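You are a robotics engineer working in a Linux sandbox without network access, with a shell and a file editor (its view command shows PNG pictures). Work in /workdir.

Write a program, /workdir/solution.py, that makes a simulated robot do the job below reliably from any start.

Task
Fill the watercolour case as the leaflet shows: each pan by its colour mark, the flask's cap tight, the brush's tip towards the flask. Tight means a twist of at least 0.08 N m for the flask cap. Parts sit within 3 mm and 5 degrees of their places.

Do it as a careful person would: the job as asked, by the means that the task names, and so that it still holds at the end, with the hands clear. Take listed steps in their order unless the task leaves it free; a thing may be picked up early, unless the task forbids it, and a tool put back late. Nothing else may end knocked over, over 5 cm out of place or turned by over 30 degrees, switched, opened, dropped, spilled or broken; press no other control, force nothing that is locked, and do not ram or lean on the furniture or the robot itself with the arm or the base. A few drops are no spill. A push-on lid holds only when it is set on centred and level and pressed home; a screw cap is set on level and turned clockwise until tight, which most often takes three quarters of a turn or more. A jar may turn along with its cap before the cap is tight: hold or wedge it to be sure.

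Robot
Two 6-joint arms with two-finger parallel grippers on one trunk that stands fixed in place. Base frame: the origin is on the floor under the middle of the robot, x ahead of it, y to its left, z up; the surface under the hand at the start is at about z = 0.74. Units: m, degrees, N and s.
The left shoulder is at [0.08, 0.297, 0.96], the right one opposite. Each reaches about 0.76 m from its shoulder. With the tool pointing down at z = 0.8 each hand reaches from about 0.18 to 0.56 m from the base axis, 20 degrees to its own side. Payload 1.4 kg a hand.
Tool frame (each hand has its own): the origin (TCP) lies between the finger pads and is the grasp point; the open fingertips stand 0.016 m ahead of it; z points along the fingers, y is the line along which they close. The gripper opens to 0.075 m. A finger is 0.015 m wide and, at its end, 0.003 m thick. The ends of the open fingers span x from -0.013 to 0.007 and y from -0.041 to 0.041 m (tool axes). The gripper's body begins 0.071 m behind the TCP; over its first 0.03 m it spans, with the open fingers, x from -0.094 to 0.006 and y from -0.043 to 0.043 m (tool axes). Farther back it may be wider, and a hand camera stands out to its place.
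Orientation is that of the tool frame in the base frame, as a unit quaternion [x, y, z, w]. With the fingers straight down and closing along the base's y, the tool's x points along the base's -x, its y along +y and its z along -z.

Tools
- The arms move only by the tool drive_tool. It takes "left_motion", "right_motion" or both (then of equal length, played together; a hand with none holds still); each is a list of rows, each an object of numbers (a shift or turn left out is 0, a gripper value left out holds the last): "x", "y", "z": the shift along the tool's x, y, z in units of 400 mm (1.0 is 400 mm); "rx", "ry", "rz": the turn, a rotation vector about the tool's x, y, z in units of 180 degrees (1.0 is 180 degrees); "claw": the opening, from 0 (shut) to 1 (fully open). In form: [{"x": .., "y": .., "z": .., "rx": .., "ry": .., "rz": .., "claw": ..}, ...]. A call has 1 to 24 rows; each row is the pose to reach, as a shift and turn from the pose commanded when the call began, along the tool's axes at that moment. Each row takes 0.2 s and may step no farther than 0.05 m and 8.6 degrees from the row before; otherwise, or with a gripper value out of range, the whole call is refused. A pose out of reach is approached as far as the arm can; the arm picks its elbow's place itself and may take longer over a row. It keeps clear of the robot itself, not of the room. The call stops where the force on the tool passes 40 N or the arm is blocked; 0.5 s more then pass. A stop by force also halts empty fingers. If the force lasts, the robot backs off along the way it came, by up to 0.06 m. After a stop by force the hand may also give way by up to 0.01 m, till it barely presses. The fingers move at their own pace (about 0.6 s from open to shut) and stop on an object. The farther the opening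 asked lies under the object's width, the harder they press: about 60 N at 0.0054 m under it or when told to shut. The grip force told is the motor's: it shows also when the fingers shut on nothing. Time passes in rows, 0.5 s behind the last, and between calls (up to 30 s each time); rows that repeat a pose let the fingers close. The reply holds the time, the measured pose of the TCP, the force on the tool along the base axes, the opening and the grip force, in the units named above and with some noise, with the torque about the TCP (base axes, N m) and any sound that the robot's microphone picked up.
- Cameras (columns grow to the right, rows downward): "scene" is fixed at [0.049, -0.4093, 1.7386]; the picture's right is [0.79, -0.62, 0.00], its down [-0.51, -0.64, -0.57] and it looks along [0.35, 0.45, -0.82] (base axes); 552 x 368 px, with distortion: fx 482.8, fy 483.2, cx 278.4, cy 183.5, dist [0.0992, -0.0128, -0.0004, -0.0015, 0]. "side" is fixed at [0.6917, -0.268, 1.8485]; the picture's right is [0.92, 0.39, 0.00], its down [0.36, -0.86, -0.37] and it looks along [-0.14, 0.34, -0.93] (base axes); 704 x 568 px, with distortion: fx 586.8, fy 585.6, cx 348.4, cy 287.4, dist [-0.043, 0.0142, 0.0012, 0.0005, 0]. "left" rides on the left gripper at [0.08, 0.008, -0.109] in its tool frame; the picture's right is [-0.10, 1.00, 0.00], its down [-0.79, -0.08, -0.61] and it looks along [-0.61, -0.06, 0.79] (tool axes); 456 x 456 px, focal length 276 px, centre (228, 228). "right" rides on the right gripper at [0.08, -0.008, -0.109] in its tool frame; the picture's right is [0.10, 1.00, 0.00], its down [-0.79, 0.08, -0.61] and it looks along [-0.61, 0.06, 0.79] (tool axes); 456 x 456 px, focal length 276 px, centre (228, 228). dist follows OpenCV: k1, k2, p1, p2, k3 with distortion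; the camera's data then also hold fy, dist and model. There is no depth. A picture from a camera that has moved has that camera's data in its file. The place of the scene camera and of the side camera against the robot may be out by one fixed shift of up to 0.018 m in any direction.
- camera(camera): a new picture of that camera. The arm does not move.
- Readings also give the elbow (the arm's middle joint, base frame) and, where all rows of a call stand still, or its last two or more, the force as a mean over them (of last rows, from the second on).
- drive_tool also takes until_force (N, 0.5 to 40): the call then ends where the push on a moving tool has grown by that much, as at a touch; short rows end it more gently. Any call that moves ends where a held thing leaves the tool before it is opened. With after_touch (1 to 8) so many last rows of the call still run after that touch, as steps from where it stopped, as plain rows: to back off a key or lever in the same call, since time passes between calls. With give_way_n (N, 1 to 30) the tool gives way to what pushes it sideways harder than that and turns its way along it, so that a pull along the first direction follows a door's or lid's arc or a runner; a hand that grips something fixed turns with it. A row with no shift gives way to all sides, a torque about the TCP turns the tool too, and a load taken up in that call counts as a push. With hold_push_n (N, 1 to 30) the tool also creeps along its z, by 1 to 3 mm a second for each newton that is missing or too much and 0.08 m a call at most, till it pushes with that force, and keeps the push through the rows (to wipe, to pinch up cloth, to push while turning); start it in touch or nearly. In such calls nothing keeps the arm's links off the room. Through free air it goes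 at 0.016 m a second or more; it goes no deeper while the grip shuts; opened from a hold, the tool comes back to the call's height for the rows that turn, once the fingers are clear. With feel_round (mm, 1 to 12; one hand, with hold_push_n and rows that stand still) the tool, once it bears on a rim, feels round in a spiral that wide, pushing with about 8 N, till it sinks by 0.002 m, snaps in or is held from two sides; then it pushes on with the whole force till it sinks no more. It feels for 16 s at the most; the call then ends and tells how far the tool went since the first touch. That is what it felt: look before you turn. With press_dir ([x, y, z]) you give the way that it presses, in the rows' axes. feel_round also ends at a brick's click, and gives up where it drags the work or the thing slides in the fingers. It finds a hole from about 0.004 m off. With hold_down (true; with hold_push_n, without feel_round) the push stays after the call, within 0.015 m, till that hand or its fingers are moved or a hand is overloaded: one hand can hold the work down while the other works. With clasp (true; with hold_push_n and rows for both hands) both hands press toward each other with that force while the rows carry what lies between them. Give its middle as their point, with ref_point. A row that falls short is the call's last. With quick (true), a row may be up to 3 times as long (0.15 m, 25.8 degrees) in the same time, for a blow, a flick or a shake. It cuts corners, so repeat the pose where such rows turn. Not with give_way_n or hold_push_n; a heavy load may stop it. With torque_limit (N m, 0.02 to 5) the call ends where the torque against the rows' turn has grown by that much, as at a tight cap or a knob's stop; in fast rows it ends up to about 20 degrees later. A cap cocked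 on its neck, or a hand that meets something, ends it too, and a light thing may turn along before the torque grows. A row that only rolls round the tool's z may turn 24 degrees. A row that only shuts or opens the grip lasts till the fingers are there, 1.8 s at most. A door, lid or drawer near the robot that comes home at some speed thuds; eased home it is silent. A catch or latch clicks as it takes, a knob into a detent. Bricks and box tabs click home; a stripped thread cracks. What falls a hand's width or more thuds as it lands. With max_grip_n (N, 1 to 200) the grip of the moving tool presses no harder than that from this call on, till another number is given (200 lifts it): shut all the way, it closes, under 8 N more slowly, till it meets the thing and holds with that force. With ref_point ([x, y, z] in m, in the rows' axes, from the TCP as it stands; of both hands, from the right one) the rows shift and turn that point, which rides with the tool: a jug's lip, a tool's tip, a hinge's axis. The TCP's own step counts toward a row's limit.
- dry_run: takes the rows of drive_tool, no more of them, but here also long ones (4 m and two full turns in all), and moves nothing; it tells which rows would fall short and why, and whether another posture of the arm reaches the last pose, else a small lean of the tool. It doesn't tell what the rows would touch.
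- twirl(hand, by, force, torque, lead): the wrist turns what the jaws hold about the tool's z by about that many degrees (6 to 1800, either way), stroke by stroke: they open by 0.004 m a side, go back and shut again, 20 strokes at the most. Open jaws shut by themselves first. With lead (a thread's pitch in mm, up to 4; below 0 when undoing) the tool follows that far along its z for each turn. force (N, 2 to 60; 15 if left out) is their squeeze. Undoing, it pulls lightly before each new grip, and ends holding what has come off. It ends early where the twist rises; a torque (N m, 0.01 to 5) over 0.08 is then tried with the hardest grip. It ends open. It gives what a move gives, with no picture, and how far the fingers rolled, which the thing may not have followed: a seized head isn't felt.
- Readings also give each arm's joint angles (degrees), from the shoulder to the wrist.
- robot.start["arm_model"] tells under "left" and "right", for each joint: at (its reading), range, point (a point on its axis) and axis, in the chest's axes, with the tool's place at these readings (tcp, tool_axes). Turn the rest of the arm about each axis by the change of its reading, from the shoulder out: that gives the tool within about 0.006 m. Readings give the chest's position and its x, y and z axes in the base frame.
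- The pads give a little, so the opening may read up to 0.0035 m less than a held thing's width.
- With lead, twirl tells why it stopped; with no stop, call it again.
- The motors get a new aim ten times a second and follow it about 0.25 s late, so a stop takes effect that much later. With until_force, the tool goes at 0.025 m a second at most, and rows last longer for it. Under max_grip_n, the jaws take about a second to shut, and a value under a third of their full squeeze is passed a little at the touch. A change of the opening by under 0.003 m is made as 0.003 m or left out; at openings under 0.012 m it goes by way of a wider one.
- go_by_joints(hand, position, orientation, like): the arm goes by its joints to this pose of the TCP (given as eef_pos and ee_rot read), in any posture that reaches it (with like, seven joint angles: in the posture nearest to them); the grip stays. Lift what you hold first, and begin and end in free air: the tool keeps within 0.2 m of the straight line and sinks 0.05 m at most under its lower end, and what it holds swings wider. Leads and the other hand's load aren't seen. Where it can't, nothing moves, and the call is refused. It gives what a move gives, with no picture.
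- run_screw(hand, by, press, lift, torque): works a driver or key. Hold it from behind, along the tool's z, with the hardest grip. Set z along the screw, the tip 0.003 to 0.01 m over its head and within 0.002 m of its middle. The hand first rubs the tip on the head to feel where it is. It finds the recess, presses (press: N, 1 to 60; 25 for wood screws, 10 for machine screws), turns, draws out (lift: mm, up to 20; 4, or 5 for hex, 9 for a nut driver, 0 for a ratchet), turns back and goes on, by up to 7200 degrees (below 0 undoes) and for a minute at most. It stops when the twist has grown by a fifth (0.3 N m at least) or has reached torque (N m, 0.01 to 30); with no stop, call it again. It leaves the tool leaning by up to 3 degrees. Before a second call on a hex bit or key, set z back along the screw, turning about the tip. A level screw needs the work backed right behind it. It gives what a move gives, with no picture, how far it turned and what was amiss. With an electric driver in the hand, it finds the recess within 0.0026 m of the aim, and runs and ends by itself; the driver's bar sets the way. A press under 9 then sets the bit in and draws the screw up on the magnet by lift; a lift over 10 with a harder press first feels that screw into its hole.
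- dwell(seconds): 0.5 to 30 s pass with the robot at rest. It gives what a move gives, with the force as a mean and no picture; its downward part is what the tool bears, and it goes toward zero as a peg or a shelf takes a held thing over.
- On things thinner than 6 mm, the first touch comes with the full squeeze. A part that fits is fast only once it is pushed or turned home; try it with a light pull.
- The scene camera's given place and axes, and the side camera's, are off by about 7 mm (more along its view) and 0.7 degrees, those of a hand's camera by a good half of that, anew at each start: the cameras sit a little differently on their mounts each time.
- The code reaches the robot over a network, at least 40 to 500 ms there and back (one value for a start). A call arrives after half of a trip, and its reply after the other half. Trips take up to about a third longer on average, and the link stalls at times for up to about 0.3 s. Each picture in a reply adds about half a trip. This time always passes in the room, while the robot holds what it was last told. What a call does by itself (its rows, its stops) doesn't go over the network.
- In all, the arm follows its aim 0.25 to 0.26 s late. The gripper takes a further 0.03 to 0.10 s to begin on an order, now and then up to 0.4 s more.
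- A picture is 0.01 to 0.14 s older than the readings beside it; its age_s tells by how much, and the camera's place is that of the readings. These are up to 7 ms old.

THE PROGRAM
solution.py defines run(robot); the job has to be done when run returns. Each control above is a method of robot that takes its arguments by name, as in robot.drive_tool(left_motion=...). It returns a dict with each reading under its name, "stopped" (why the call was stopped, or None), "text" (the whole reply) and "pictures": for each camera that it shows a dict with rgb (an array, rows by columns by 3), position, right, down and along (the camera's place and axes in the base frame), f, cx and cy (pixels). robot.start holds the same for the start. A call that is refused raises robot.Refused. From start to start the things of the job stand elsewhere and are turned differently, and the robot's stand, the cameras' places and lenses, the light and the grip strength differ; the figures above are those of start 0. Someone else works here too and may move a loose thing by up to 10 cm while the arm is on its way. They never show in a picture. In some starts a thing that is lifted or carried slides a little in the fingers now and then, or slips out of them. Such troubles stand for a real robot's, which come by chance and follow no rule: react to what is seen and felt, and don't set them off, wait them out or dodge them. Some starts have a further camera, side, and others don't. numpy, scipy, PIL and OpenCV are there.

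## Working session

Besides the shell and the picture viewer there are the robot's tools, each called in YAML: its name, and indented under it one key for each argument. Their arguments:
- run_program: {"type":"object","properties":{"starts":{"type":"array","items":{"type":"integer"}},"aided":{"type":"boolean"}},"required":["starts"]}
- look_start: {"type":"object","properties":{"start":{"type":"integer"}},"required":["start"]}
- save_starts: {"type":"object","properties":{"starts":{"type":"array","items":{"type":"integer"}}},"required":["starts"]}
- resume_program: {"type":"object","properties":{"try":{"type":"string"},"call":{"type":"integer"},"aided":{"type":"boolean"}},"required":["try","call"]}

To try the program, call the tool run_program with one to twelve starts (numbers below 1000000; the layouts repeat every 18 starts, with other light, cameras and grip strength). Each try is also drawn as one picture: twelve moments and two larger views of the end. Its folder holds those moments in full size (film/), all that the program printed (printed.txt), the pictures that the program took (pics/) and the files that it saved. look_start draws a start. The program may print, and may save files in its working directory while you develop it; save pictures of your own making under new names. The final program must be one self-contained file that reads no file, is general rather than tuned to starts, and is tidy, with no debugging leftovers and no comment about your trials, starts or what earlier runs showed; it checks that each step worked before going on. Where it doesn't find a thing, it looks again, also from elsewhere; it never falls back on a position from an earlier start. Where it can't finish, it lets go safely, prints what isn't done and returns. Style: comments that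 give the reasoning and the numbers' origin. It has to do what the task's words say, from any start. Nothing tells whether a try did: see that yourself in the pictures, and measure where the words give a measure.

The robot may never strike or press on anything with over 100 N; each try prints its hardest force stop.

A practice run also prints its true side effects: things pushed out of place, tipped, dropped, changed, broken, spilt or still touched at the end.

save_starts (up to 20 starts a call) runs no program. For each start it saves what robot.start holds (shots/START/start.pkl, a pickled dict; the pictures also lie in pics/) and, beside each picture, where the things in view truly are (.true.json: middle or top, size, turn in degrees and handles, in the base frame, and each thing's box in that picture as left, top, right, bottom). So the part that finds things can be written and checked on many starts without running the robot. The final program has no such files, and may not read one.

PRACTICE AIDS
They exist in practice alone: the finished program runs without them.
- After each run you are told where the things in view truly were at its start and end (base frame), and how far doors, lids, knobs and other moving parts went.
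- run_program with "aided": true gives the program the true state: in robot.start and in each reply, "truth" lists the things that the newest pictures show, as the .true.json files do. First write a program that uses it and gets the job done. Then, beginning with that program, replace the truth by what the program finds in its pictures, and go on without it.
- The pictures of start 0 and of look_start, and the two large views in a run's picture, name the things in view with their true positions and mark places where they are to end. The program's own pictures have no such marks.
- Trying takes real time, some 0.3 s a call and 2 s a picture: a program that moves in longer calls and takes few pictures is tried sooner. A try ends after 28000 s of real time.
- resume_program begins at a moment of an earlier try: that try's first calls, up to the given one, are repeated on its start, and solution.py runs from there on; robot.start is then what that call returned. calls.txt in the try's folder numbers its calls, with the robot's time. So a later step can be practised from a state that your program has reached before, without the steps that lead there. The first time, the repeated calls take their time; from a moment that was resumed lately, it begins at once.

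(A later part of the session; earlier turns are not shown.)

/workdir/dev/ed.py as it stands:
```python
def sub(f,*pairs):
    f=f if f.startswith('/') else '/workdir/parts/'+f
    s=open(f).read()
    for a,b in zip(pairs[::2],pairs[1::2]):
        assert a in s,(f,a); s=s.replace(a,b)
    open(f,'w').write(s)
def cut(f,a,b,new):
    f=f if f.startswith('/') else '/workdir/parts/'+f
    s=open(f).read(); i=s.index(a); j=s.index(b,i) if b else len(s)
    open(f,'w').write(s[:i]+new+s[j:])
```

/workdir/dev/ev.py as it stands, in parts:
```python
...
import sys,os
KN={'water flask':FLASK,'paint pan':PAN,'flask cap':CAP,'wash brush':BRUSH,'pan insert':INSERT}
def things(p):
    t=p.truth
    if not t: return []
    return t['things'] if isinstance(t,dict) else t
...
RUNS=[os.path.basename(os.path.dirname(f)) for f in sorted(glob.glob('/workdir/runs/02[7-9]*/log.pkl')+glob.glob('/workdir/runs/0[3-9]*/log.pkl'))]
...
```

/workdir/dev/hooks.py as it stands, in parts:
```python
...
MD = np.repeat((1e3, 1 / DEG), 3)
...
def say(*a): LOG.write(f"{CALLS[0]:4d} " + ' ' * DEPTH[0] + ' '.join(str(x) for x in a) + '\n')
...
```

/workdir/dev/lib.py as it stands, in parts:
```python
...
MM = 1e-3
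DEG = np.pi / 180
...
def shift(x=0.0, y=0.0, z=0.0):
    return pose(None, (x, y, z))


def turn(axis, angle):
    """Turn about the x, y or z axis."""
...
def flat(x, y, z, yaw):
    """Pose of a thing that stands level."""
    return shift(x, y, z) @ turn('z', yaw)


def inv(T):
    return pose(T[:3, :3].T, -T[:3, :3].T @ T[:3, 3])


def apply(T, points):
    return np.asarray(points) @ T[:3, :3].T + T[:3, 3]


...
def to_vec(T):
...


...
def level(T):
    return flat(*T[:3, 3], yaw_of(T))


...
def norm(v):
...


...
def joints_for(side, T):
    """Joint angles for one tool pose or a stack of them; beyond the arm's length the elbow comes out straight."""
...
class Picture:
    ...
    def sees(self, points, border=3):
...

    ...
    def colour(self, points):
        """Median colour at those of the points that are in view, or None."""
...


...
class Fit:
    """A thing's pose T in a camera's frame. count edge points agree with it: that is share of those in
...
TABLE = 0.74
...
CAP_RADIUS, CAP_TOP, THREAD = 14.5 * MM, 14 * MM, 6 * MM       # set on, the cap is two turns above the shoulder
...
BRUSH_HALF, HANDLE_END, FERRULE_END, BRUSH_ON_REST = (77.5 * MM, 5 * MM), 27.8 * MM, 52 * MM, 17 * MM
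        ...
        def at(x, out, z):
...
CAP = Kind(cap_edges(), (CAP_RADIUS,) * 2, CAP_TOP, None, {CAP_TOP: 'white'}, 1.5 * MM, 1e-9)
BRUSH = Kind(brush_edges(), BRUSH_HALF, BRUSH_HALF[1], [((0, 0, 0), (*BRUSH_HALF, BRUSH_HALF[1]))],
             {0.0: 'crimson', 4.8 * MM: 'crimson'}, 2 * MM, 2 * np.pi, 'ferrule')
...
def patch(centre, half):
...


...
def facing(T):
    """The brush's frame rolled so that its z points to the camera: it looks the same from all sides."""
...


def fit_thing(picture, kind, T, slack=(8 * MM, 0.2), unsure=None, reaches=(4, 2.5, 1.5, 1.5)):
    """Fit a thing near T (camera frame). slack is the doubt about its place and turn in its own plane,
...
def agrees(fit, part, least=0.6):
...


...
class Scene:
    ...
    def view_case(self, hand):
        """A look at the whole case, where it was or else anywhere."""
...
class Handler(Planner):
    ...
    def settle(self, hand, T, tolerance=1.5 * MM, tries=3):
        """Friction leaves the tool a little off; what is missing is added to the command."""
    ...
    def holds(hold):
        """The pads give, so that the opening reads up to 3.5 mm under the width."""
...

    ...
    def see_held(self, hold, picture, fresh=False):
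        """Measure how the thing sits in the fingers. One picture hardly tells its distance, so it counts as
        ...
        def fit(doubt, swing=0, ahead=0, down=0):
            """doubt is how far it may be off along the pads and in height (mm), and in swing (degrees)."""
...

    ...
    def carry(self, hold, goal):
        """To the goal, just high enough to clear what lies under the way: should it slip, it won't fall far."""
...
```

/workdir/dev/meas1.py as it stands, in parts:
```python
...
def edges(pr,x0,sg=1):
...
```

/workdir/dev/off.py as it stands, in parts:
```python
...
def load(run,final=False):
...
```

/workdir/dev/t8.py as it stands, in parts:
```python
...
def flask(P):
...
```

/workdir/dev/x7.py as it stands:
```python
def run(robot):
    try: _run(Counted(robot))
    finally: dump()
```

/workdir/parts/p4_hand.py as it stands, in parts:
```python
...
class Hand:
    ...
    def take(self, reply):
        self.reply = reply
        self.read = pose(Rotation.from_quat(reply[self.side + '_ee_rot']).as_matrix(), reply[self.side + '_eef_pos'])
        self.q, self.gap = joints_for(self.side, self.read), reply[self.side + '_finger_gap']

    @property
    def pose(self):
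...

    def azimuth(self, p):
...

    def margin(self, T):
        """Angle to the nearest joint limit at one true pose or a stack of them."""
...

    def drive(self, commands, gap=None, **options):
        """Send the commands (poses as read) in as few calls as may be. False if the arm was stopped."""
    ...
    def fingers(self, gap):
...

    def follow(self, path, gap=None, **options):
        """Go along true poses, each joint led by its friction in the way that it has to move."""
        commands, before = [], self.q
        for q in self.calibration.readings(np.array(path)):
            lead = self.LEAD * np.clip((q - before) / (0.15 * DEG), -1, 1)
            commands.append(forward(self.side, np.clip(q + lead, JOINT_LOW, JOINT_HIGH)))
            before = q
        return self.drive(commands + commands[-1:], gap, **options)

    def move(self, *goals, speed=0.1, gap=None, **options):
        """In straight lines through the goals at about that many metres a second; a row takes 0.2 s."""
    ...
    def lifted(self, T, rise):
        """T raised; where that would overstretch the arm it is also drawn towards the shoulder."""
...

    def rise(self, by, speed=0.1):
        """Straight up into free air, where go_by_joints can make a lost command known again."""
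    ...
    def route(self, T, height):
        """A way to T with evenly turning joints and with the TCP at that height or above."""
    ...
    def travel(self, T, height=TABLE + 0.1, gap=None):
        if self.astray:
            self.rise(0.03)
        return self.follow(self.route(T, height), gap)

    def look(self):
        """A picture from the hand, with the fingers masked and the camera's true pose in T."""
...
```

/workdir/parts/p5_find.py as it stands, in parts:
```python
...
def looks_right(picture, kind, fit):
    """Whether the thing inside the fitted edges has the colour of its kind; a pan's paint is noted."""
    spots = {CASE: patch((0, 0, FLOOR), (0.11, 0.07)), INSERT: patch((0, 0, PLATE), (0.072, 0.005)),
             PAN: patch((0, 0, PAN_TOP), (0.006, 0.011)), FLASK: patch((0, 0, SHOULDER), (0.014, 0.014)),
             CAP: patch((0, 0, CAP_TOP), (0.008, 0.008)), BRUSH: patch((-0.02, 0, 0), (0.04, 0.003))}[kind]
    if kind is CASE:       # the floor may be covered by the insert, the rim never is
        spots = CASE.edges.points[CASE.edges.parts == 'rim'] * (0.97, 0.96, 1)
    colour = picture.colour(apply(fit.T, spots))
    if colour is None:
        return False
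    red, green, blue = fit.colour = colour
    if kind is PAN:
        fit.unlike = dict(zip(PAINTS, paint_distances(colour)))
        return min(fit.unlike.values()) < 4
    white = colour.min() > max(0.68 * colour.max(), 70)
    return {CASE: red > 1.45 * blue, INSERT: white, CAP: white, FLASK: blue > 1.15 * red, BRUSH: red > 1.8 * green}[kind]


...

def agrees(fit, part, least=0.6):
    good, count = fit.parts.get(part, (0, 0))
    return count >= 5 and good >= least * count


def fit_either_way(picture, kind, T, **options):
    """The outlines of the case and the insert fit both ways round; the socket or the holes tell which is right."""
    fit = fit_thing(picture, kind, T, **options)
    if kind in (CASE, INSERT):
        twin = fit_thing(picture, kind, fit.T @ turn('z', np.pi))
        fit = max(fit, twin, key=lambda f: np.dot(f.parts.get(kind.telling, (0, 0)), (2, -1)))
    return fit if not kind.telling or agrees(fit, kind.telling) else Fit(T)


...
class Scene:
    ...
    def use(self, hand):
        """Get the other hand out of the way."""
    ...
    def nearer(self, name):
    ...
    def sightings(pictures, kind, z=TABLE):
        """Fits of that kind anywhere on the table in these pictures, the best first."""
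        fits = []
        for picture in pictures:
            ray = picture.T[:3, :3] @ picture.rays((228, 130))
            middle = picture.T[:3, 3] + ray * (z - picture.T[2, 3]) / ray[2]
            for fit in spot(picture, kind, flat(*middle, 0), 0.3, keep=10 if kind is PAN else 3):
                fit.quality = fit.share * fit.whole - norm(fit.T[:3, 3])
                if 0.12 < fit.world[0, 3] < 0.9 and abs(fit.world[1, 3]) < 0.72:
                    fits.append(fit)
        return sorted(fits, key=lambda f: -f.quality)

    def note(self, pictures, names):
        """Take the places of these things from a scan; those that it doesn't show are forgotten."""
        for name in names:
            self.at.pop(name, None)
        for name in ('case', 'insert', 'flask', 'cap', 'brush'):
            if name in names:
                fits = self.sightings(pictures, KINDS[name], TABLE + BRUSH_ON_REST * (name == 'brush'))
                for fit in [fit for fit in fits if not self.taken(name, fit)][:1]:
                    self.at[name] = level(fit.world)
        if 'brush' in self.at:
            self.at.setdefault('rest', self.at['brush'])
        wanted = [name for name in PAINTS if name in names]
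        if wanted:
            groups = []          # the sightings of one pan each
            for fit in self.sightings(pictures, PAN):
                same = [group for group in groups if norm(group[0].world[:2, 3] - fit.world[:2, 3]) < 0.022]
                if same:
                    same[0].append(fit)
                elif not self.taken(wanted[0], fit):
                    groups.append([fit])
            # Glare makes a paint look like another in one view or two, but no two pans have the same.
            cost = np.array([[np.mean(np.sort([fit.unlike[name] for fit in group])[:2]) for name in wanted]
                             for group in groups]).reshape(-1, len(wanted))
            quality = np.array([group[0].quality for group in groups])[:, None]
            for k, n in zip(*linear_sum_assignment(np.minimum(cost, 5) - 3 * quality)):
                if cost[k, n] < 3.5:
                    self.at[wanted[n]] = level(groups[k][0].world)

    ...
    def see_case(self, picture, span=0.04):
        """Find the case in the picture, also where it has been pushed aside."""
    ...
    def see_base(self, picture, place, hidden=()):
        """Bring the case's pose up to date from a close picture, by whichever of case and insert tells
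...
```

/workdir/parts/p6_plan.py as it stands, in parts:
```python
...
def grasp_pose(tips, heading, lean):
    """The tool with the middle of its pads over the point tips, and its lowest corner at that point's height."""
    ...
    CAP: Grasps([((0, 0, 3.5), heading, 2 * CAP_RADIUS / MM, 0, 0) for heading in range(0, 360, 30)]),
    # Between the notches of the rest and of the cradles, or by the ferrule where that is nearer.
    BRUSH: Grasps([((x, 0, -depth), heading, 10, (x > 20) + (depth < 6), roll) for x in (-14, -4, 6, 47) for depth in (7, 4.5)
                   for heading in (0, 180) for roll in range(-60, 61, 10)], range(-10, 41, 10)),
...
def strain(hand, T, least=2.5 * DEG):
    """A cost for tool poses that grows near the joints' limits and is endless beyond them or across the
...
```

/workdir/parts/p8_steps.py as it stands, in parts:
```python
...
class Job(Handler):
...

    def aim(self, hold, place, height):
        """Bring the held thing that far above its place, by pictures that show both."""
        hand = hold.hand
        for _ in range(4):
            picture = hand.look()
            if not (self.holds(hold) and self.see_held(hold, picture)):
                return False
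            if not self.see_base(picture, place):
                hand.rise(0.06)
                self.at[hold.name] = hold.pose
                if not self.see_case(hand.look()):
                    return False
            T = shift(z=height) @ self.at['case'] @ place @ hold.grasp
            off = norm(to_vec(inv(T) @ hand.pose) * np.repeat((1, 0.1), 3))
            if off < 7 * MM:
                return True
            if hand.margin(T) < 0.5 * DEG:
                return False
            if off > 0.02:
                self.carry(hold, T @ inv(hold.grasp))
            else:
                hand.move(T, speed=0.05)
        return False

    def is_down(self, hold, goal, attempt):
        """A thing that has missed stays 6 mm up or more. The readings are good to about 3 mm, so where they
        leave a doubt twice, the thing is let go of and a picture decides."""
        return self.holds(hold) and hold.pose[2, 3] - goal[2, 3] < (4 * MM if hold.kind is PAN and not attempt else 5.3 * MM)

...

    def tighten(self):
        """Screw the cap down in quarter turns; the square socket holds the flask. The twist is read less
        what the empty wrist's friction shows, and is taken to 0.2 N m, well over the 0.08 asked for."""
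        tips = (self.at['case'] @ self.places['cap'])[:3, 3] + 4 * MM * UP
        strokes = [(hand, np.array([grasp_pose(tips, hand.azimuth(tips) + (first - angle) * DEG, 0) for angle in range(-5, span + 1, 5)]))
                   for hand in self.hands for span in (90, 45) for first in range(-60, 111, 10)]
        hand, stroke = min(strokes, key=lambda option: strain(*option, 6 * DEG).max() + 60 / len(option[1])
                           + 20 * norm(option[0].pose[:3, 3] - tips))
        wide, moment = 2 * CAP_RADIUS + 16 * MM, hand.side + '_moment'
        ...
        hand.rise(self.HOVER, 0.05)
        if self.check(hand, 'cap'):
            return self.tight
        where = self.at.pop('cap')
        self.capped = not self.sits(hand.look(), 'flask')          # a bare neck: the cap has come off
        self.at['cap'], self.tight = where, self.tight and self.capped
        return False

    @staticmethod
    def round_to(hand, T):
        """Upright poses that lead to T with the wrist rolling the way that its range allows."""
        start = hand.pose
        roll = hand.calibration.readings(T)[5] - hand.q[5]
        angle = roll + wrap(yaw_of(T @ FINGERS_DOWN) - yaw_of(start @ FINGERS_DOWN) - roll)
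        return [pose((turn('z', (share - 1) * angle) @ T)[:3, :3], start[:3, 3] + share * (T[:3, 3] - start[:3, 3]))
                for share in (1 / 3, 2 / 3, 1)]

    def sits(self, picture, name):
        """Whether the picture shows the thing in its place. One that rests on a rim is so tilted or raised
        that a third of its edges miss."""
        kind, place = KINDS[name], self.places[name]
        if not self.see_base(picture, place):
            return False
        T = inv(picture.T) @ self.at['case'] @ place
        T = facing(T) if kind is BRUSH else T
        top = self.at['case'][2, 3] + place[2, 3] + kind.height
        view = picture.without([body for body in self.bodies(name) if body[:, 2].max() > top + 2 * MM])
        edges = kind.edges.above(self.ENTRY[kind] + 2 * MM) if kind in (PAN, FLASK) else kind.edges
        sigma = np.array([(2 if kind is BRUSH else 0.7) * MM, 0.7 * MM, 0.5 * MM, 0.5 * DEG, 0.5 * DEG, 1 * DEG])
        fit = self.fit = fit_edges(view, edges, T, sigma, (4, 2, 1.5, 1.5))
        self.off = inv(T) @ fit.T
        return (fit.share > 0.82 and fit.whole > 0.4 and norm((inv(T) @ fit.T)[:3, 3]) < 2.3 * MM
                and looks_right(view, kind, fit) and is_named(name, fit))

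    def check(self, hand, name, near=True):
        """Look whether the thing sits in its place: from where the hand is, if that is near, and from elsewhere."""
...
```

```bash
cd /workdir/dev; for s in 102 110 111; do sed -n '/> achieve brush/,/< achieve/p' ../runs/031_start$s/dev.txt | grep -E "see_held|lower|sits|close_on" | cut -c1-150; done; python3 - <<'EOF'
from ev import *
rows=[]
for r in RUNS:
    ps,_=load(r,True)
    for p in ps:
        for x in things(p):
            if x['name']!='wash brush' or x['tilt']>3: continue
            T=flat(*x['centre'],x['yaw']*DEG)
            if p.sees(apply(inv(p.T)@T,BRUSH.edges.points)).mean()<0.8: continue
            f=fit_thing(p,BRUSH,inv(p.T)@T,reaches=(10,6,4,2.5,1.5,1.5))
            if f.share<0.85 or not agrees(f,'ferrule',.9): continue
            F=facing(f.T)
            c=p.colour(apply(F,patch((-0.02,0,0),(0.04,0.003)))); c2=p.colour(apply(F,patch((-0.02,0,0),(0.04,0.0015)))); d=p.colour(apply(F,patch((0.04,0,0),(0.008,0.002)))); e=p.colour(apply(F,patch((0.062,0,0),(0.004,0.001))))
            if d is None: continue
            rows.append((norm(f.T[:3,3]),c[0]/c[1],c2[0]/c2[1],d.min(),d.min()/d.max(),*(e if e is not None else (np.nan,)*3)))
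rows=np.array(rows); print(len(rows))
for lo,hi in((0,.2),(.2,.3),(.3,.4),(.4,1)):
    s=rows[(rows[:,0]>=lo)&(rows[:,0]<hi)]
    print(lo,len(s),np.nanmin(s,0),np.nanmedian(s,0))
EOF
```

```text
 460     close_on <brush right w10 lean22 c1.6 gap8.1> = True 
 461     see_held <brush right w10 lean22 c1.6 gap8.1> p97 = True [-1.9 -0.6 -0.4 -0.  -0.1 -0.2]
 465     see_held <brush right w10 lean22 c1.6 gap8.1> p98 = True [ 0.   0.1  0.   0.  -0.   0. ]
 470     lower <brush right w10 lean22 c1.6 gap8.1> (325.0,-46.9,22.8,-61.1) 0 = True [ 0.7 -0.3 -0.3 -0.2  0.2 -0. ]
 474     sits p99 brush = True fit46/1.00 [-1.2 -0.4  0.1  0.  -0.3 -0.3] true(325,-44,18,-61,t18)
 643     close_on <brush right w10 lean40 c4.4 gap8.3> = True 
 645     see_held <brush right w10 lean40 c4.4 gap8.3> p148 = True [-1.3 -0.3 -0.7 -0.   0.1  0.4]
 651     see_held <brush right w10 lean40 c4.4 gap8.3> p149 = True [-0.  0. -0.  0.  0.  0.]
 653     lower <brush right w10 lean40 c4.4 gap8.3> (417.0,-129.7,24.0,66.3) 0 = True [-0.9 -0.  -2.3 -0.1 -0.  -0.1]
 657     sits p150 brush = False fit49/0.98 [-2.8  0.4 -0.  -0.  -0.   0.2] true(417,-133,17,66,t53)
 659     sits p151 brush = False fit70/0.97 [-2.5  0.4 -0.4 -0.   0.   0.2] true(417,-133,17,66,t53)
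 662     sits p152 brush = False fit72/1.00 [-2.8  0.3 -0.2  0.   0.1  0.1] true(417,-133,17,66,t53)
 673     close_on <brush right w10 lean0 c0.0 gap8.8> = True 
 675     see_held <brush right w10 lean0 c0.0 gap8.8> p155 = True [-0.8  0.  -0.9  0.  -0.2  0.2]
 679     see_held <brush right w10 lean0 c0.0 gap8.8> p156 = True [-0.  0. -0.  0. -0. -0.]
 684     lower <brush right w10 lean0 c0.0 gap8.8> (417.0,-130.4,23.6,66.2) 0 = True [-0.   0.4 -1.1 -0.1  0.   0.1]
 688     sits p157 brush = True fit69/0.96 [-0.7  0.6 -0.6 -0.1  0.2  0.3] true(418,-132,17,66,t54)
 505     close_on <brush right w10 lean22 c1.6 gap8.2> = True 
 507     see_held <brush right w10 lean22 c1.6 gap8.2> p108 = False [ 0. -0.  0.  0.  0.  0.]
 511     see_held <brush right w10 lean22 c1.6 gap8.2> p109 = True [-0.1 -0.7 11.4 -0.  11.7 -0.2]
 514     see_held <brush right w10 lean22 c1.6 gap8.2> p110 = True [ 0.1 -0.5  0.4  0.   0.3 -0.5]
 517     see_held <brush right w10 lean22 c1.6 gap8.2> p111 = True [ 0.  0. -0.  0.  0. -0.]
 522     lower <brush right w10 lean22 c1.6 gap8.2> (352.0,80.1,23.9,-111.6) 0 = True [ 0.4 -0.6 -3.1 -0.  -0.2  0.1]
 526     sits p112 brush = False fit49/0.68 [-0.7 -0.   0.   0.1  0.4 -0.3] true(350,80,17,-112,t36)
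 529     sits p113 brush = True fit70/0.97 [-0.1  0.2  0.   0.  -0.2 -0.1] true(350,80,17,-112,t36)
99Traceback (most recent call last):
  File "<stdin>", line 19, in <module>
    res = np.fmin.reduce(a, axis=axis, out=out, **kwargs)
ValueError: zero-size array to reduction operation fmin which has no identity
```

```bash
cd /workdir/dev; cat > t30.py <<'EOF'
from ev import *
rows=[]
for r in RUNS:
    ps,_=load(r,True)
    for p in ps:
        for x in things(p):
            if x['name']!='wash brush' or x['centre'][2]>0.766: continue
            T=flat(*x['centre'],x['yaw']*DEG)
            if p.sees(apply(inv(p.T)@T,BRUSH.edges.points)).mean()<0.8: continue
            f=fit_thing(p,BRUSH,inv(p.T)@T,reaches=(10,6,4,2.5,1.5,1.5))
            if f.share<0.85 or not agrees(f,'ferrule',.9): continue
            F=facing(f.T)
            c=p.colour(apply(F,patch((-0.02,0,0),(0.04,0.003)))); c2=p.colour(apply(F,patch((-0.02,0,0),(0.04,0.0015)))); d=p.colour(apply(F,patch((0.04,0,0),(0.008,0.002)))); e=p.colour(apply(F,patch((0.062,0,0),(0.004,0.001))))
            if d is None: continue
            rows.append((norm(f.T[:3,3]),c[0]/c[1],c2[0]/c2[1],d.min(),d.min()/d.max(),*(e if e is not None else (np.nan,)*3)))
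rows=np.array(rows); print(len(rows))
for lo,hi in((0,.2),(.2,.3),(.3,.4),(.4,1)):
    s=rows[(rows[:,0]>=lo)&(rows[:,0]<hi)]
    if len(s): print(lo,len(s),np.nanmin(s,0),np.nanmedian(s,0))
EOF
python3 t30.py
```

```text
163
0 3 [ 0.18  2.55  2.19 79.3   0.95 47.34 35.02 25.96] [ 0.18  2.76  2.38 89.5   0.95 54.65 40.65 30.33]
0.2 64 [ 0.21  1.87  1.84 85.9   0.84 51.69 40.72 32.36] [  0.26   2.55   2.01 159.74   0.97  76.79  58.35  45.27]
0.3 23 [ 0.3   1.59  1.56 64.16  0.75 54.77 42.78 34.08] [  0.34   2.28   1.98 145.39   0.97  73.74  56.8   45.82]
0.4 73 [ 0.44  1.61  1.62 44.68  0.4  50.6  40.65 32.65] [  0.5    2.17   2.17 105.27   0.93  69.91  56.99  48.82]
```

```bash
cd /workdir/dev && cat > e1.py <<'EOF'
from ed import *
cut('p8_steps.py', '    def tighten(self):', '    @staticmethod\n    def round_to', '''    def twist(self, hand, stroke):
        """Turn the gripped cap through these poses; True if it held fast. The twist is read less what the empty
        wrist's friction shows, and is taken to 0.2 N m, well over the 0.08 asked for."""
        idle = hand.twist
        hand.drive([hand.command], 0, max_grip_n=35)          # the pads then slip at about 0.4 N m, which spares the thread
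        if not -4 * MM < hand.gap - 2 * CAP_RADIUS < 2.5 * MM:
            return None
        free = hand.follow(shift(z=-1.5 * MM) @ stroke, torque_limit=0.15)
        say('   stroke', free, idle, hand.twist, hand.gap, to_vec(inv(stroke[-1]) @ hand.pose) * MD)
        if free and hand.twist - idle < 0.13:
            return False
        for _ in range(8):
            hand.drive([hand.command @ turn('z', 2.5 * DEG)] * 2)
            say('   nudge', hand.twist, hand.gap)
            if hand.twist - idle > 0.2:
                break
        fast = hand.twist - idle > 0.15          # short of 0.2 N m only where the case turns along
        hand.drive([hand.read] * 2)
        return fast

    def tighten(self):
        """Screw the cap down in quarter turns; the square socket holds the flask. Fingertips that bear on the
        flask's shoulder would feel like a tight cap, so it has to hold fast once more in a higher grip."""
        place = self.places['cap'] @ shift(z=6.5 * MM)
        tips = (self.at['case'] @ place)[:3, 3]
        strokes = [(hand, np.array([grasp_pose(tips, hand.azimuth(tips) + (first - angle) * DEG, 0) for angle in range(-5, span + 1, 5)]))
                   for hand in self.hands for span in (90, 45) for first in range(-60, 111, 10)]
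        hand, stroke = min(strokes, key=lambda option: strain(*option, 6 * DEG).max() + 60 / len(option[1])
                           + 20 * norm(option[0].pose[:3, 3] - tips))
        wide, in_a_row, higher = 2 * CAP_RADIUS + 16 * MM, 0, 0.0
        if norm(hand.pose[:3, 3] - stroke[0, :3, 3]) > 0.02:
            self.use(hand)
            hand.travel(hand.lifted(stroke[0], self.HOVER), gap=wide)
            self.see_base(hand.look(), place)
            stroke = shift(*(self.at['case'] @ place)[:3, 3] - tips) @ stroke
        for _ in range(2 + 1080 // (5 * len(stroke) - 10)):          # three turns at the most
            poses = shift(z=higher) @ stroke
            hand.fingers(wide)
            hand.move(*self.round_to(hand, poses[0]), poses[1], speed=0.16)
            self.settle(hand, poses[1])
            fast = self.twist(hand, poses[2:])
            if fast is None:          # the grip has missed the cap
                higher = max(higher - 1.5 * MM, -3 * MM)
            else:
                in_a_row, higher = (in_a_row + 1, 2 * MM) if fast else (0, higher)
            if in_a_row == 2:
                break
        hand.drive([hand.command], wide, max_grip_n=200)
        hand.hold, self.tight = None, in_a_row == 2
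        hand.rise(self.HOVER, 0.05)
        if self.check(hand, 'cap'):
            return self.tight
        where = self.at.pop('cap')
        self.capped = not self.sits(hand.look(), 'flask')          # a bare neck: the cap has come off
        self.at['cap'], self.tight = where, self.tight and self.capped
        return False

''')
sub('p4_hand.py', '''        self.q, self.gap = joints_for(self.side, self.read), reply[self.side + '_finger_gap']
''', '''        self.q, self.gap = joints_for(self.side, self.read), reply[self.side + '_finger_gap']
        self.twist = reply[self.side + '_moment'][2]
''', '''    def follow(self, path, gap=None, **options):
        """Go along true poses, each joint led by its friction in the way that it has to move."""
''', '''    def follow(self, path, gap=None, rest=1, **options):
        """Go along true poses, each joint led by its friction in the way that it has to move, and rest for some rows."""
''', 'commands + commands[-1:], gap', 'commands + rest * commands[-1:], gap',
'return self.follow(self.route(T, height), gap)', 'return self.follow(self.route(T, height), gap, 4)')
sub('p5_find.py', 'BRUSH: red > 1.8 * green}[kind]', '\n            BRUSH: red > 1.45 * green and green < 1.3 * blue}[kind]',
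'''def agrees(fit, part, least=0.6):
    good, count = fit.parts.get(part, (0, 0))
    return count >= 5 and good >= least * count
''', '''def agrees(fit, part, least=4):
    good, count = fit.parts.get(part, (0, 0))
    return good >= max(least, 0.6 * count)
''', '''    return fit if not kind.telling or agrees(fit, kind.telling) else Fit(T)
''', '''    least = 12 if kind is BRUSH else 4          # each end of the ferrule has 8 points, and one alone can deceive
    return fit if not kind.telling or agrees(fit, kind.telling, least) else Fit(T)
''', '''                if 0.12 < fit.world[0, 3] < 0.9 and abs(fit.world[1, 3]) < 0.72:
''', '''                if 0.12 < fit.world[0, 3] < 0.83 and abs(fit.world[1, 3]) < 0.72:       # farther out are the leaflet's drawings
''', '''                self.at[name] = level(fit.world)
                return True
        return False

    def see_askew''', '''                self.at[name] = level(fit.world)
                if kind is BRUSH and fit.world[2, 3] > TABLE + BRUSH_ON_REST - 5 * MM:
                    self.at['rest'] = self.at[name]
                return True
        return False

    def see_askew''', "FLASK: blue > 1.15 * red, \n", "FLASK: blue > 1.15 * red,\n")
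sub('p6_plan.py', "    # Between the notches of the rest and of the cradles, or by the ferrule where that is nearer.\n",
"    # Between the notches of the rest and of the cradles. Held by the ferrule it may droop, so that is a last resort.\n",
"10, (x > 20) + (depth < 6), roll)", "10, 4 * (x > 20) + (depth < 6), roll)")
cut('p8_steps.py', '    def aim(self, hold, place, height):', '    def is_down', '''    def look_past(self, hold, place):
        """Find the case where the held thing hides too much of it, or where it has been pushed aside."""
        hand, start = hold.hand, hold.hand.pose
        for aside in (0, 0.07, -0.07):
            T = hand.lifted(start @ shift(y=aside), 0.06)
            if hand.margin(T) > 2 * DEG:
                hand.travel(T, T[2, 3])
                self.at[hold.name], picture = hold.pose, hand.look()
                if self.see_base(picture, place) or self.see_case(picture) and self.see_base(picture, place):
                    return True
        return False

    def aim(self, hold, place, height):
        """Bring the held thing that far above its place, by pictures that show both. The shut fingers may
        hide nearly all of the brush."""
        hand, seen_past = hold.hand, False
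        for _ in range(4):
            picture = hand.look()
            if not (self.holds(hold) and (self.see_held(hold, picture) or hold.kind is BRUSH)):
                return False
            if not (self.see_base(picture, place) or seen_past or (seen_past := self.look_past(hold, place))):
                return False
            T = shift(z=height) @ self.at['case'] @ place @ hold.grasp
            off = norm(to_vec(inv(T) @ hand.pose) * np.repeat((1, 0.1), 3))
            if off < 7 * MM:
                return True
            if hand.margin(T) < 0.5 * DEG:
                return False
            if off > 0.02:
                self.carry(hold, T @ inv(hold.grasp))
            else:
                hand.move(T, speed=0.05)
        return False

''')
sub('p8_steps.py', '''        return (fit.share > 0.82 and fit.whole > 0.4 and norm((inv(T) @ fit.T)[:3, 3]) < 2.3 * MM
''', '''        return (fit.share > 0.82 and fit.whole > 0.4 and norm((inv(T) @ fit.T)[:3, 3]) < (1.7 if kind is CAP else 2.3) * MM
''')
EOF
python3 e1.py; sh build.sh x7.py; python3 ev.py BRUSH | tail -12
```

```text
BRUSH
  el 0-40 n=24 ok=1.00 share=0.91 p10=0.84 z=1.5+-1.1 yaw+-2.6
  el 40-50 n=3 ok=1.00 share=0.97 p10=0.94 z=0.2+-0.6 yaw+-0.4
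  el 50-60 n=1 ok=1.00 share=1.00 p10=1.00 z=0.2+-0.0 yaw+-0.0
  el 60-70 n=2 ok=1.00 share=1.00 p10=1.00 z=0.9+-0.5 yaw+-0.1
```

run_program:
  starts: [112,113,114,115,116,117]
  aided: true

```text
start 112: the program ran to its end; ended at 1500 s after 895 calls; force stops 0; side effects: none; picture: runs/032_start112/film.png
truly, at the start (base frame, m): watercolour case middle [0.594, -0.059, 0.752], turned -8.0 degrees; pan insert middle [0.675, 0.167, 0.751], turned 8.0 degrees; paint pan middle [0.288, -0.217, 0.747], turned -106.0 degrees; paint pan middle [0.341, 0.013, 0.747], turned -25.0 degrees; paint pan middle [0.528, 0.388, 0.747], turned -19.0 degrees; paint pan middle [0.478, -0.415, 0.747], turned 21.0 degrees; paint pan middle [0.46, 0.119, 0.747], turned 86.0 degrees; paint pan middle [0.577, -0.235, 0.747], turned -59.0 degrees; paint pan middle [0.413, -0.275, 0.747], turned -150.0 degrees; paint pan middle [0.549, 0.107, 0.747], turned 98.0 degrees; water flask middle [0.48, -0.292, 0.764], turned -72.0 degrees; wash brush middle [0.723, -0.348, 0.757], turned -71.0 degrees; flask cap middle [0.577, -0.371, 0.747], turned 7.0 degrees
truly, at the end (base frame, m): watercolour case middle [0.393, -0.089, 0.752], turned -44.0 degrees; pan insert middle [0.384, -0.055, 0.763], turned -44.0 degrees; paint pan middle [0.362, 0.0, 0.759], turned 136.0 degrees; paint pan middle [0.388, -0.025, 0.759], turned 136.0 degrees; paint pan middle [0.414, -0.049, 0.759], turned -44.0 degrees; paint pan middle [0.44, -0.073, 0.759], turned 136.0 degrees; paint pan middle [0.328, -0.036, 0.759], turned -44.0 degrees; paint pan middle [0.353, -0.06, 0.759], turned -44.0 degrees; paint pan middle [0.379, -0.085, 0.759], turned 136.0 degrees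; paint pan middle [0.406, -0.109, 0.759], turned -44.0 degrees; water flask middle [0.477, -0.129, 0.776], turned -46.0 degrees; wash brush middle [0.342, -0.119, 0.764], turned -45.0 degrees; flask cap middle [0.477, -0.129, 0.797], turned -129.0 degrees
The case is filled.

start 113: the program ran to its end; ended at 726 s after 425 calls; force stops 0; side effects: none; picture: runs/032_start113/film.png
truly, at the start (base frame, m): watercolour case middle [0.49, -0.08, 0.752], turned -90.0 degrees; pan insert middle [0.588, 0.141, 0.751], turned 169.0 degrees; paint pan middle [0.346, -0.254, 0.747], turned -88.0 degrees; paint pan middle [0.323, 0.123, 0.747], turned -91.0 degrees; paint pan middle [0.407, 0.224, 0.747], turned 170.0 degrees; paint pan middle [0.395, -0.422, 0.747], turned 31.0 degrees; paint pan middle [0.461, 0.165, 0.747], turned 120.0 degrees; paint pan middle [0.541, -0.244, 0.747], turned -90.0 degrees; paint pan middle [0.476, -0.263, 0.747], turned -66.0 degrees; paint pan middle [0.335, 0.264, 0.747], turned -139.0 degrees; water flask middle [0.599, -0.305, 0.764], turned -74.0 degrees; wash brush middle [0.671, -0.235, 0.757], turned -79.0 degrees; flask cap middle [0.511, -0.353, 0.747], turned -21.0 degrees
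truly, at the end (base frame, m): watercolour case middle [0.412, -0.061, 0.752], turned -107.0 degrees; pan insert middle [0.438, -0.037, 0.763], turned -107.0 degrees; paint pan middle [0.477, 0.006, 0.759], turned -107.0 degrees; paint pan middle [0.467, -0.028, 0.759], turned -107.0 degrees; paint pan middle [0.456, -0.062, 0.759], turned 73.0 degrees; paint pan middle [0.446, -0.097, 0.759], turned 73.0 degrees; paint pan middle [0.429, 0.021, 0.759], turned 73.0 degrees; paint pan middle [0.419, -0.013, 0.759], turned -107.0 degrees; paint pan middle [0.408, -0.047, 0.759], turned 73.0 degrees; paint pan middle [0.397, -0.081, 0.759], turned -107.0 degrees; water flask middle [0.414, -0.154, 0.776], turned -19.0 degrees; wash brush middle [0.362, -0.027, 0.764], turned -107.0 degrees; flask cap middle [0.414, -0.154, 0.797], turned 21.0 degrees
The case is filled.

start 114: the program ran to its end; ended at 1125 s after 616 calls; force stops 0; side effects: none; picture: runs/032_start114/film.png
truly, at the start (base frame, m): watercolour case middle [0.642, 0.05, 0.752], turned 161.0 degrees; pan insert middle [0.637, 0.35, 0.751], turned 110.0 degrees; paint pan middle [0.346, -0.111, 0.747], turned 44.0 degrees; paint pan middle [0.352, 0.223, 0.747], turned -86.0 degrees; paint pan middle [0.462, 0.476, 0.747], turned 97.0 degrees; paint pan middle [0.521, -0.241, 0.747], turned -132.0 degrees; paint pan middle [0.443, 0.164, 0.747], turned -164.0 degrees; paint pan middle [0.433, 0.037, 0.747], turned -1.0 degrees; paint pan middle [0.324, -0.192, 0.747], turned -2.0 degrees; paint pan middle [0.342, 0.298, 0.747], turned -121.0 degrees; water flask middle [0.489, -0.109, 0.764], turned 150.0 degrees; wash brush middle [0.633, -0.239, 0.757], turned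 -73.0 degrees; flask cap middle [0.421, -0.176, 0.747], turned -55.0 degrees; brush rest middle [0.631, -0.231, 0.748], turned -73.0 degrees
truly, at the end (base frame, m): watercolour case middle [0.378, 0.041, 0.752], turned -178.0 degrees; pan insert middle [0.408, 0.025, 0.763], turned -177.0 degrees; paint pan middle [0.464, 0.002, 0.759], turned 2.0 degrees; paint pan middle [0.428, 0.0, 0.759], turned -178.0 degrees; paint pan middle [0.392, -0.001, 0.759], turned 2.0 degrees; paint pan middle [0.356, -0.003, 0.759], turned 3.0 degrees; paint pan middle [0.461, 0.052, 0.759], turned -178.0 degrees; paint pan middle [0.425, 0.05, 0.759], turned 3.0 degrees; paint pan middle [0.389, 0.049, 0.759], turned 2.0 degrees; paint pan middle [0.353, 0.048, 0.759], turned -178.0 degrees; water flask middle [0.291, 0.007, 0.776], turned -89.0 degrees; wash brush middle [0.391, 0.1, 0.764], turned -178.0 degrees; flask cap middle [0.291, 0.007, 0.797], turned 10.0 degrees
The case is filled.

start 115: the program ran to its end; ended at 900 s after 520 calls; force stops 0; side effects: none; picture: runs/032_start115/film.png
truly, at the start (base frame, m): watercolour case middle [0.605, 0.009, 0.752], turned 163.0 degrees; pan insert middle [0.679, 0.322, 0.751], turned 92.0 degrees; paint pan middle [0.354, -0.092, 0.747], turned -130.0 degrees; paint pan middle [0.42, 0.178, 0.747], turned 45.0 degrees; paint pan middle [0.332, 0.251, 0.747], turned -70.0 degrees; paint pan middle [0.421, -0.245, 0.747], turned 171.0 degrees; paint pan middle [0.49, 0.176, 0.747], turned 9.0 degrees; paint pan middle [0.427, -0.09, 0.747], turned 90.0 degrees; paint pan middle [0.36, -0.225, 0.747], turned 143.0 degrees; paint pan middle [0.454, 0.282, 0.747], turned -77.0 degrees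; water flask middle [0.541, -0.161, 0.764], turned 57.0 degrees; wash brush middle [0.659, -0.245, 0.757], turned -92.0 degrees; flask cap middle [0.451, -0.15, 0.747], turned -125.0 degrees
truly, at the end (base frame, m): watercolour case middle [0.4, 0.027, 0.752], turned 176.0 degrees; pan insert middle [0.429, 0.007, 0.763], turned 176.0 degrees; paint pan middle [0.481, -0.021, 0.759], turned -4.0 degrees; paint pan middle [0.445, -0.019, 0.759], turned -4.0 degrees; paint pan middle [0.409, -0.016, 0.759], turned 176.0 degrees; paint pan middle [0.373, -0.014, 0.759], turned 176.0 degrees; paint pan middle [0.485, 0.029, 0.759], turned -4.0 degrees; paint pan middle [0.449, 0.031, 0.759], turned 176.0 degrees; paint pan middle [0.413, 0.033, 0.759], turned 176.0 degrees; paint pan middle [0.376, 0.036, 0.759], turned 176.0 degrees; water flask middle [0.311, 0.003, 0.776], turned 175.0 degrees; wash brush middle [0.421, 0.084, 0.764], turned 176.0 degrees; flask cap middle [0.311, 0.003, 0.797], turned -68.0 degrees
The case is filled.

start 116: the program ran to its end; ended at 814 s after 488 calls; force stops 0; side effects: none; picture: runs/032_start116/film.png
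truly, at the start (base frame, m): watercolour case middle [0.471, -0.151, 0.752], turned -86.0 degrees; pan insert middle [0.691, 0.159, 0.751], turned -179.0 degrees; paint pan middle [0.462, -0.419, 0.747], turned -94.0 degrees; paint pan middle [0.289, 0.002, 0.747], turned 130.0 degrees; paint pan middle [0.3, 0.088, 0.747], turned 168.0 degrees; paint pan middle [0.446, -0.574, 0.747], turned 64.0 degrees; paint pan middle [0.388, 0.036, 0.747], turned -1.0 degrees; paint pan middle [0.281, -0.341, 0.747], turned -146.0 degrees; paint pan middle [0.328, -0.428, 0.747], turned 134.0 degrees; paint pan middle [0.502, 0.111, 0.747], turned 136.0 degrees; water flask middle [0.517, -0.325, 0.764], turned -145.0 degrees; wash brush middle [0.59, -0.364, 0.757], turned -90.0 degrees; flask cap middle [0.44, -0.477, 0.747], turned -30.0 degrees; brush rest middle [0.59, -0.356, 0.748], turned -90.0 degrees
truly, at the end (base frame, m): watercolour case middle [0.471, -0.151, 0.752], turned -86.0 degrees; pan insert middle [0.487, -0.119, 0.763], turned -86.0 degrees; paint pan middle [0.508, -0.064, 0.759], turned -86.0 degrees; paint pan middle [0.511, -0.1, 0.759], turned 94.0 degrees; paint pan middle [0.513, -0.136, 0.759], turned -86.0 degrees; paint pan middle [0.515, -0.172, 0.759], turned 94.0 degrees; paint pan middle [0.459, -0.067, 0.759], turned -86.0 degrees; paint pan middle [0.461, -0.103, 0.759], turned -86.0 degrees; paint pan middle [0.463, -0.138, 0.759], turned 94.0 degrees; paint pan middle [0.466, -0.174, 0.759], turned -86.0 degrees; water flask middle [0.507, -0.236, 0.776], turned -178.0 degrees; wash brush middle [0.413, -0.139, 0.764], turned -86.0 degrees; flask cap middle [0.507, -0.236, 0.797], turned 160.0 degrees
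The case is filled.

start 117: the program ran to its end; ended at 1345 s after 855 calls; force stops 1, the hardest at 46 N; side effects: none; picture: runs/032_start117/film.png
truly, at the start (base frame, m): watercolour case middle [0.6, 0.014, 0.752], turned -19.0 degrees; pan insert middle [0.591, 0.251, 0.751], turned -12.0 degrees; paint pan middle [0.391, -0.184, 0.747], turned -122.0 degrees; paint pan middle [0.345, 0.266, 0.747], turned 86.0 degrees; paint pan middle [0.463, 0.42, 0.747], turned 20.0 degrees; paint pan middle [0.296, -0.289, 0.747], turned -30.0 degrees; paint pan middle [0.404, 0.281, 0.747], turned -16.0 degrees; paint pan middle [0.382, 0.04, 0.747], turned -83.0 degrees; paint pan middle [0.414, -0.245, 0.747], turned -23.0 degrees; paint pan middle [0.348, 0.358, 0.747], turned -5.0 degrees; water flask middle [0.55, -0.147, 0.764], turned 170.0 degrees; wash brush middle [0.663, -0.202, 0.757], turned -119.0 degrees; flask cap middle [0.538, -0.225, 0.747], turned 153.0 degrees
truly, at the end (base frame, m): watercolour case middle [0.374, -0.008, 0.752], turned -62.0 degrees; pan insert middle [0.375, 0.028, 0.763], turned -62.0 degrees; paint pan middle [0.372, 0.087, 0.759], turned 118.0 degrees; paint pan middle [0.389, 0.055, 0.759], turned 118.0 degrees; paint pan middle [0.406, 0.023, 0.759], turned -62.0 degrees; paint pan middle [0.423, -0.009, 0.759], turned -62.0 degrees; paint pan middle [0.328, 0.063, 0.759], turned -62.0 degrees; paint pan middle [0.345, 0.031, 0.759], turned 118.0 degrees; paint pan middle [0.361, 0.0, 0.759], turned -62.0 degrees; paint pan middle [0.379, -0.031, 0.759], turned -62.0 degrees; water flask middle [0.442, -0.072, 0.776], turned -62.0 degrees; wash brush middle [0.315, -0.022,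 0.764], turned -62.0 degrees; flask cap middle [0.442, -0.072, 0.797], turned 0.0 degrees
The case is filled.
```

```bash
cd /workdir/dev; cat > sm.sh <<'EOF'
#!/bin/sh
# summary: calls for each step
for d in /workdir/runs/$1*/; do echo -n "$(basename $d): "; grep CHECKPOINT $d/dev.txt | grep -v "calibrate () .*XX" | awk '{n=$1-p; p=$1; s=($3=="achieve")?$4:$3; gsub(/[^a-z_]/,"",s); if(n>0) printf "%s %d, ", substr(s,1,6), n} END{print ""}'; done
EOF
cat > lg.sh <<'EOF'
#!/bin/sh
# log of a run between two call numbers
awk -v a=$2 -v b=$3 '$1>=a && $1<=b' /workdir/runs/$1*/dev.txt | grep -vE "retake|settle|^ *[0-9]+ +[<>] (pick|install|put_in)|carry.*True|aim.*True|see_base.*True|view_case.*True${4:+|$4}" | sed -E 's/ +/ /g; s/ c[0-9.]+ gap/ g/; s/ lean/ l/' | cut -c1-${5:-140}
EOF
sh sm.sh 032
```

```text
032_start112: calibr 105, bring_ 132, calibr 34, insert 54, yellow 67, orange 28, red 21, purple 24, blue 24, green 66, brown 60, black 26, flask 82, cap 144, brush 24, 
032_start113: calibr 94, bring_ 10, insert 39, yellow 22, orange 14, red 25, purple 21, blue 20, green 20, brown 22, black 23, flask 21, cap 72, brush 18, 
032_start114: calibr 99, bring_ 46, calibr 32, insert 43, yellow 20, orange 22, red 65, purple 21, blue 67, green 18, brown 26, black 23, flask 23, cap 85, brush 20, 
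032_start115: calibr 96, bring_ 14, calibr 33, insert 46, yellow 35, orange 25, red 23, purple 26, blue 26, green 23, brown 19, black 23, flask 25, cap 75, brush 19, 
032_start116: calibr 93, insert 82, yellow 16, orange 21, red 23, purple 18, blue 21, green 21, brown 19, black 44, flask 17, cap 84, brush 21, 
032_start117: calibr 99, bring_ 92, insert 56, yellow 22, orange 26, red 234, purple 33, blue 90, green 27, brown 21, black 23, flask 25, cap 81, brush 20, 
```

```bash
cd /workdir/dev; sh lg.sh 032_start117 295 530 "see_base" | head -90
```

```text
 295 sits p81 orange = True fit43/0.86 [ 0.4 -0.3 0.1 -0.2 0.8 0. ] true(569,70,12,161,t0)
 295 < achieve = True 
 295 CHECKPOINT achieve ('orange',) t=443.0 cpu=47
 295 > achieve red
 295 > set_aside red
 295 < set_aside = False 
 295 > bring_case
 295 case_route = [way36(360.0,40.0,0.0,-79.8),[]] 
 309 close_on <case right w7 l10 c-6.2 gap6.7> = True 
 316 case_route = [way12(360.0,-20.0,0.0,-64.3),[]] 
 329 close_on <case left w7 l0 c-7.4 gap22.0> = False 
 401 case_route = [way12(360.0,-20.0,0.0,-64.1),[]] 
 476 close_on <case left w7 l0 c-7.4 gap22.0> = False 
 478 STOPPED drive_tool stopped in row 3 (left hand): the arm was blocked (arm near the robot's body); the commanded pose is now the measure
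 486 case_route = [way12(360.0,-20.0,0.0,-64.4),[]] 
 497 close_on <case left w7 l0 c-7.4 gap6.7> = True 
 504 case_route = [None,[]] 
 504 < bring_case = True 
 509 see p133 red 20.0m 209.4m = True (464.1,417.2,0.6,19.5)true(463,420,0,20,t0)
 514 close_on <red left w21 l0 g19.9> = True 
 516 see_held <red left w21 l0 g19.9> p134 = True [ 0. -1.3 -1. -0.4 -0. 0.1]
 520 see_held <red left w21 l0 g19.9> p135 = True [ 0. 0. 0. -0. 0. -0.]
 526 tip_in <red left w21 l0 g19.9> (404.7,21.5,12.1,-62.3) 0 = True [-1.7 0.5 1.2 0.6 0.2 0. ]
 529 sits p136 red = True fit67/0.99 [-0.3 0.4 -0.4 0.5 -0.1 0.1] true(404,23,12,-62,t0)
 529 < achieve = True 
 529 CHECKPOINT achieve ('red',) t=774.4 cpu=58
 529 > achieve purple
```

```bash
cd /workdir/dev; awk '$1>=96 && $1<=195' ../runs/032_start117/dev.txt | grep -vE "retake" | sed -E 's/ +/ /g' | cut -c1-170 | tail -42; echo ...; awk '$1>=316 && $1<=497' ../runs/032_start117/dev.txt | grep -vE "retake" | sed -E 's/ +/ /g' | cut -c1-190; grep STOPPED ../runs/032_start117/dev.txt | cut -c1-170
```

```text
 107 < pick = <green right w21 lean5 c1.3 gap19.9> 
 108 carry <green right w21 lean5 c1.3 gap19.9> (290.0,-160.0,20.0,0.0) = True 
 110 see_held <green right w21 lean5 c1.3 gap19.9> p34 = True [-0. 0. 0. 0. -0. 0.]
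 113 < set_aside = True 
 119 view_case left = True (599.7,11.5,0.0,-19.7)true(600,14,0,-19,t0)
 122 see_base p36 (-121.5,30.0,-710.1,0.0) = False (599.7,11.5,0.0,-19.7)true(600,14,0,-19,t0)
 124 view_case left = True (599.9,11.2,0.0,-19.8)true(600,14,0,-19,t0)
 124 case_route = [way36(360.0,40.0,0.0,-79.8),[]] 
 127 view_case left = True (599.6,11.0,0.0,-19.7)true(600,14,0,-19,t0)
 130 see_base p39 (-121.5,30.0,-710.1,0.0) = False (599.6,11.0,0.0,-19.7)true(600,14,0,-19,t0)
 133 view_case left = True (599.7,11.0,0.0,-19.8)true(600,14,0,-19,t0)
 133 case_route = [way36(360.0,40.0,0.0,-79.8),[]] 
 136 view_case left = True (599.8,11.4,0.0,-19.7)true(600,14,0,-19,t0)
 139 see_base p42 (-121.5,30.0,-710.1,0.0) = False (599.8,11.4,0.0,-19.7)true(600,14,0,-19,t0)
 142 view_case left = True (600.0,11.1,0.0,-19.8)true(600,14,0,-19,t0)
 142 case_route = [way36(360.0,40.0,0.0,-79.8),[]] 
 145 view_case left = True (599.7,11.7,0.0,-19.7)true(600,14,0,-19,t0)
 149 see_base p45 (-121.5,30.0,-710.1,0.0) = False (599.7,11.7,0.0,-19.7)true(600,14,0,-19,t0)
 152 view_case left = True (600.0,11.1,0.0,-19.8)true(600,14,0,-19,t0)
 152 case_route = [way36(360.0,40.0,0.0,-79.8),[]] 
 155 view_case left = True (599.4,11.1,0.0,-19.7)true(600,14,0,-19,t0)
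 159 see_base p48 (-121.5,30.0,-710.1,0.0) = False (599.4,11.1,0.0,-19.7)true(600,14,0,-19,t0)
 162 view_case left = True (600.0,11.1,0.0,-19.8)true(600,14,0,-19,t0)
 162 case_route = [way36(360.0,40.0,0.0,-79.8),[]] 
 165 view_case left = True (599.5,10.9,0.0,-19.7)true(600,14,0,-19,t0)
 169 see_base p51 (-121.5,30.0,-710.1,0.0) = False (599.5,10.9,0.0,-19.7)true(600,14,0,-19,t0)
 172 view_case left = True (600.0,11.0,0.0,-19.8)true(600,14,0,-19,t0)
 172 case_route = [way36(360.0,40.0,0.0,-79.8),[]] 
 175 view_case left = True (599.9,11.3,0.0,-19.7)true(600,14,0,-19,t0)
 178 see_base p54 (-121.5,30.0,-710.1,0.0) = False (599.9,11.3,0.0,-19.7)true(600,14,0,-19,t0)
 181 view_case left = True (600.1,11.1,0.0,-19.7)true(600,14,0,-19,t0)
 181 case_route = [way36(360.0,40.0,0.0,-79.7),[]] 
 184 view_case left = True (600.2,11.9,0.0,-19.6)true(600,14,0,-19,t0)
 188 see_base p57 (-121.5,30.0,-710.1,0.0) = False (600.2,11.9,0.0,-19.6)true(600,14,0,-19,t0)
 191 view_case left = True (600.0,11.4,0.0,-19.7)true(600,14,0,-19,t0)
 191 < bring_case = False 
 191 CHECKPOINT bring_case () t=307.4 cpu=45
 191 > achieve insert
 191 > install insert
 191 > pick insert 
 193 see p59 insert 20.0m 209.4m = False (591.8,251.0,-1.3,-12.5)true(637,217,0,-12,t0)
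 193 see p59 insert 130.0m 3141.6m = True (638.1,215.4,-0.5,-11.8)true(637,217,0,-12,t0)
...
 316 view_case right = True (394.8,25.2,0.0,-44.3)true(393,28,0,-44,t0)
 316 case_route = [way12(360.0,-20.0,0.0,-64.3),[]] 
 321 view_case left = True (391.0,25.8,0.0,-44.6)true(393,28,0,-44,t0)
 324 see_base p86 (-25.0,-81.5,-710.1,0.0) = True (391.4,27.1,-0.8,-44.4)true(393,28,0,-44,t0)
 326 settle left (316.6,-13.6,29.1,0.0) = 229.2m [ 88.7 191.7 89. ]
 329 close_on <case left w7 lean0 c-7.4 gap22.0> = False 
 401 view_case left = True (392.1,26.2,0.0,-44.1)true(393,28,0,-44,t0)
 401 case_route = [way12(360.0,-20.0,0.0,-64.1),[]] 
 467 view_case left = True (391.6,26.7,0.0,-44.0)true(393,28,0,-44,t0)
 471 see_base p127 (-25.0,-81.5,-710.1,0.0) = True (390.8,26.4,-0.9,-44.5)true(393,28,0,-44,t0)
 473 settle left (315.9,-14.2,29.0,0.0) = 217.9m [ 67.6 206.9 -11.1]
 476 close_on <case left w7 lean0 c-7.4 gap22.0> = False 
 478 STOPPED drive_tool stopped in row 3 (left hand): the arm was blocked (arm near the robot's body); the commanded pose is now the measured one
 486 view_case left = True (392.6,26.3,0.0,-44.4)true(393,28,0,-44,t0)
 486 case_route = [way12(360.0,-20.0,0.0,-64.4),[]] 
 489 view_case left = True (392.4,26.6,0.0,-44.4)true(393,28,0,-44,t0)
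 492 see_base p131 (-25.0,-81.5,-710.1,0.0) = True (392.2,27.0,0.4,-44.3)true(393,28,0,-44,t0)
 496 settle left (317.4,-13.9,30.3,0.0) = 1.0m [ 0.7 -0.7 -0.2]
 497 close_on <case left w7 lean0 c-7.4 gap6.7> = True 
 478   STOPPED drive_tool stopped in row 3 (left hand): the arm was blocked (arm near the robot's body); the commanded pose is now the measured one
 536    STOPPED drive_tool stopped in row 2 (right hand): the force on the tool passed its limit at 46 N (the readings are from after the stop); the commanded pose is now
 816     STOPPED drive_tool stopped in row 5 (right hand): the torque grew by the amount asked; the commanded pose is now the measured one
 822     STOPPED drive_tool stopped in row 3 (right hand): the torque grew by the amount asked; the commanded pose is now the measured one
```

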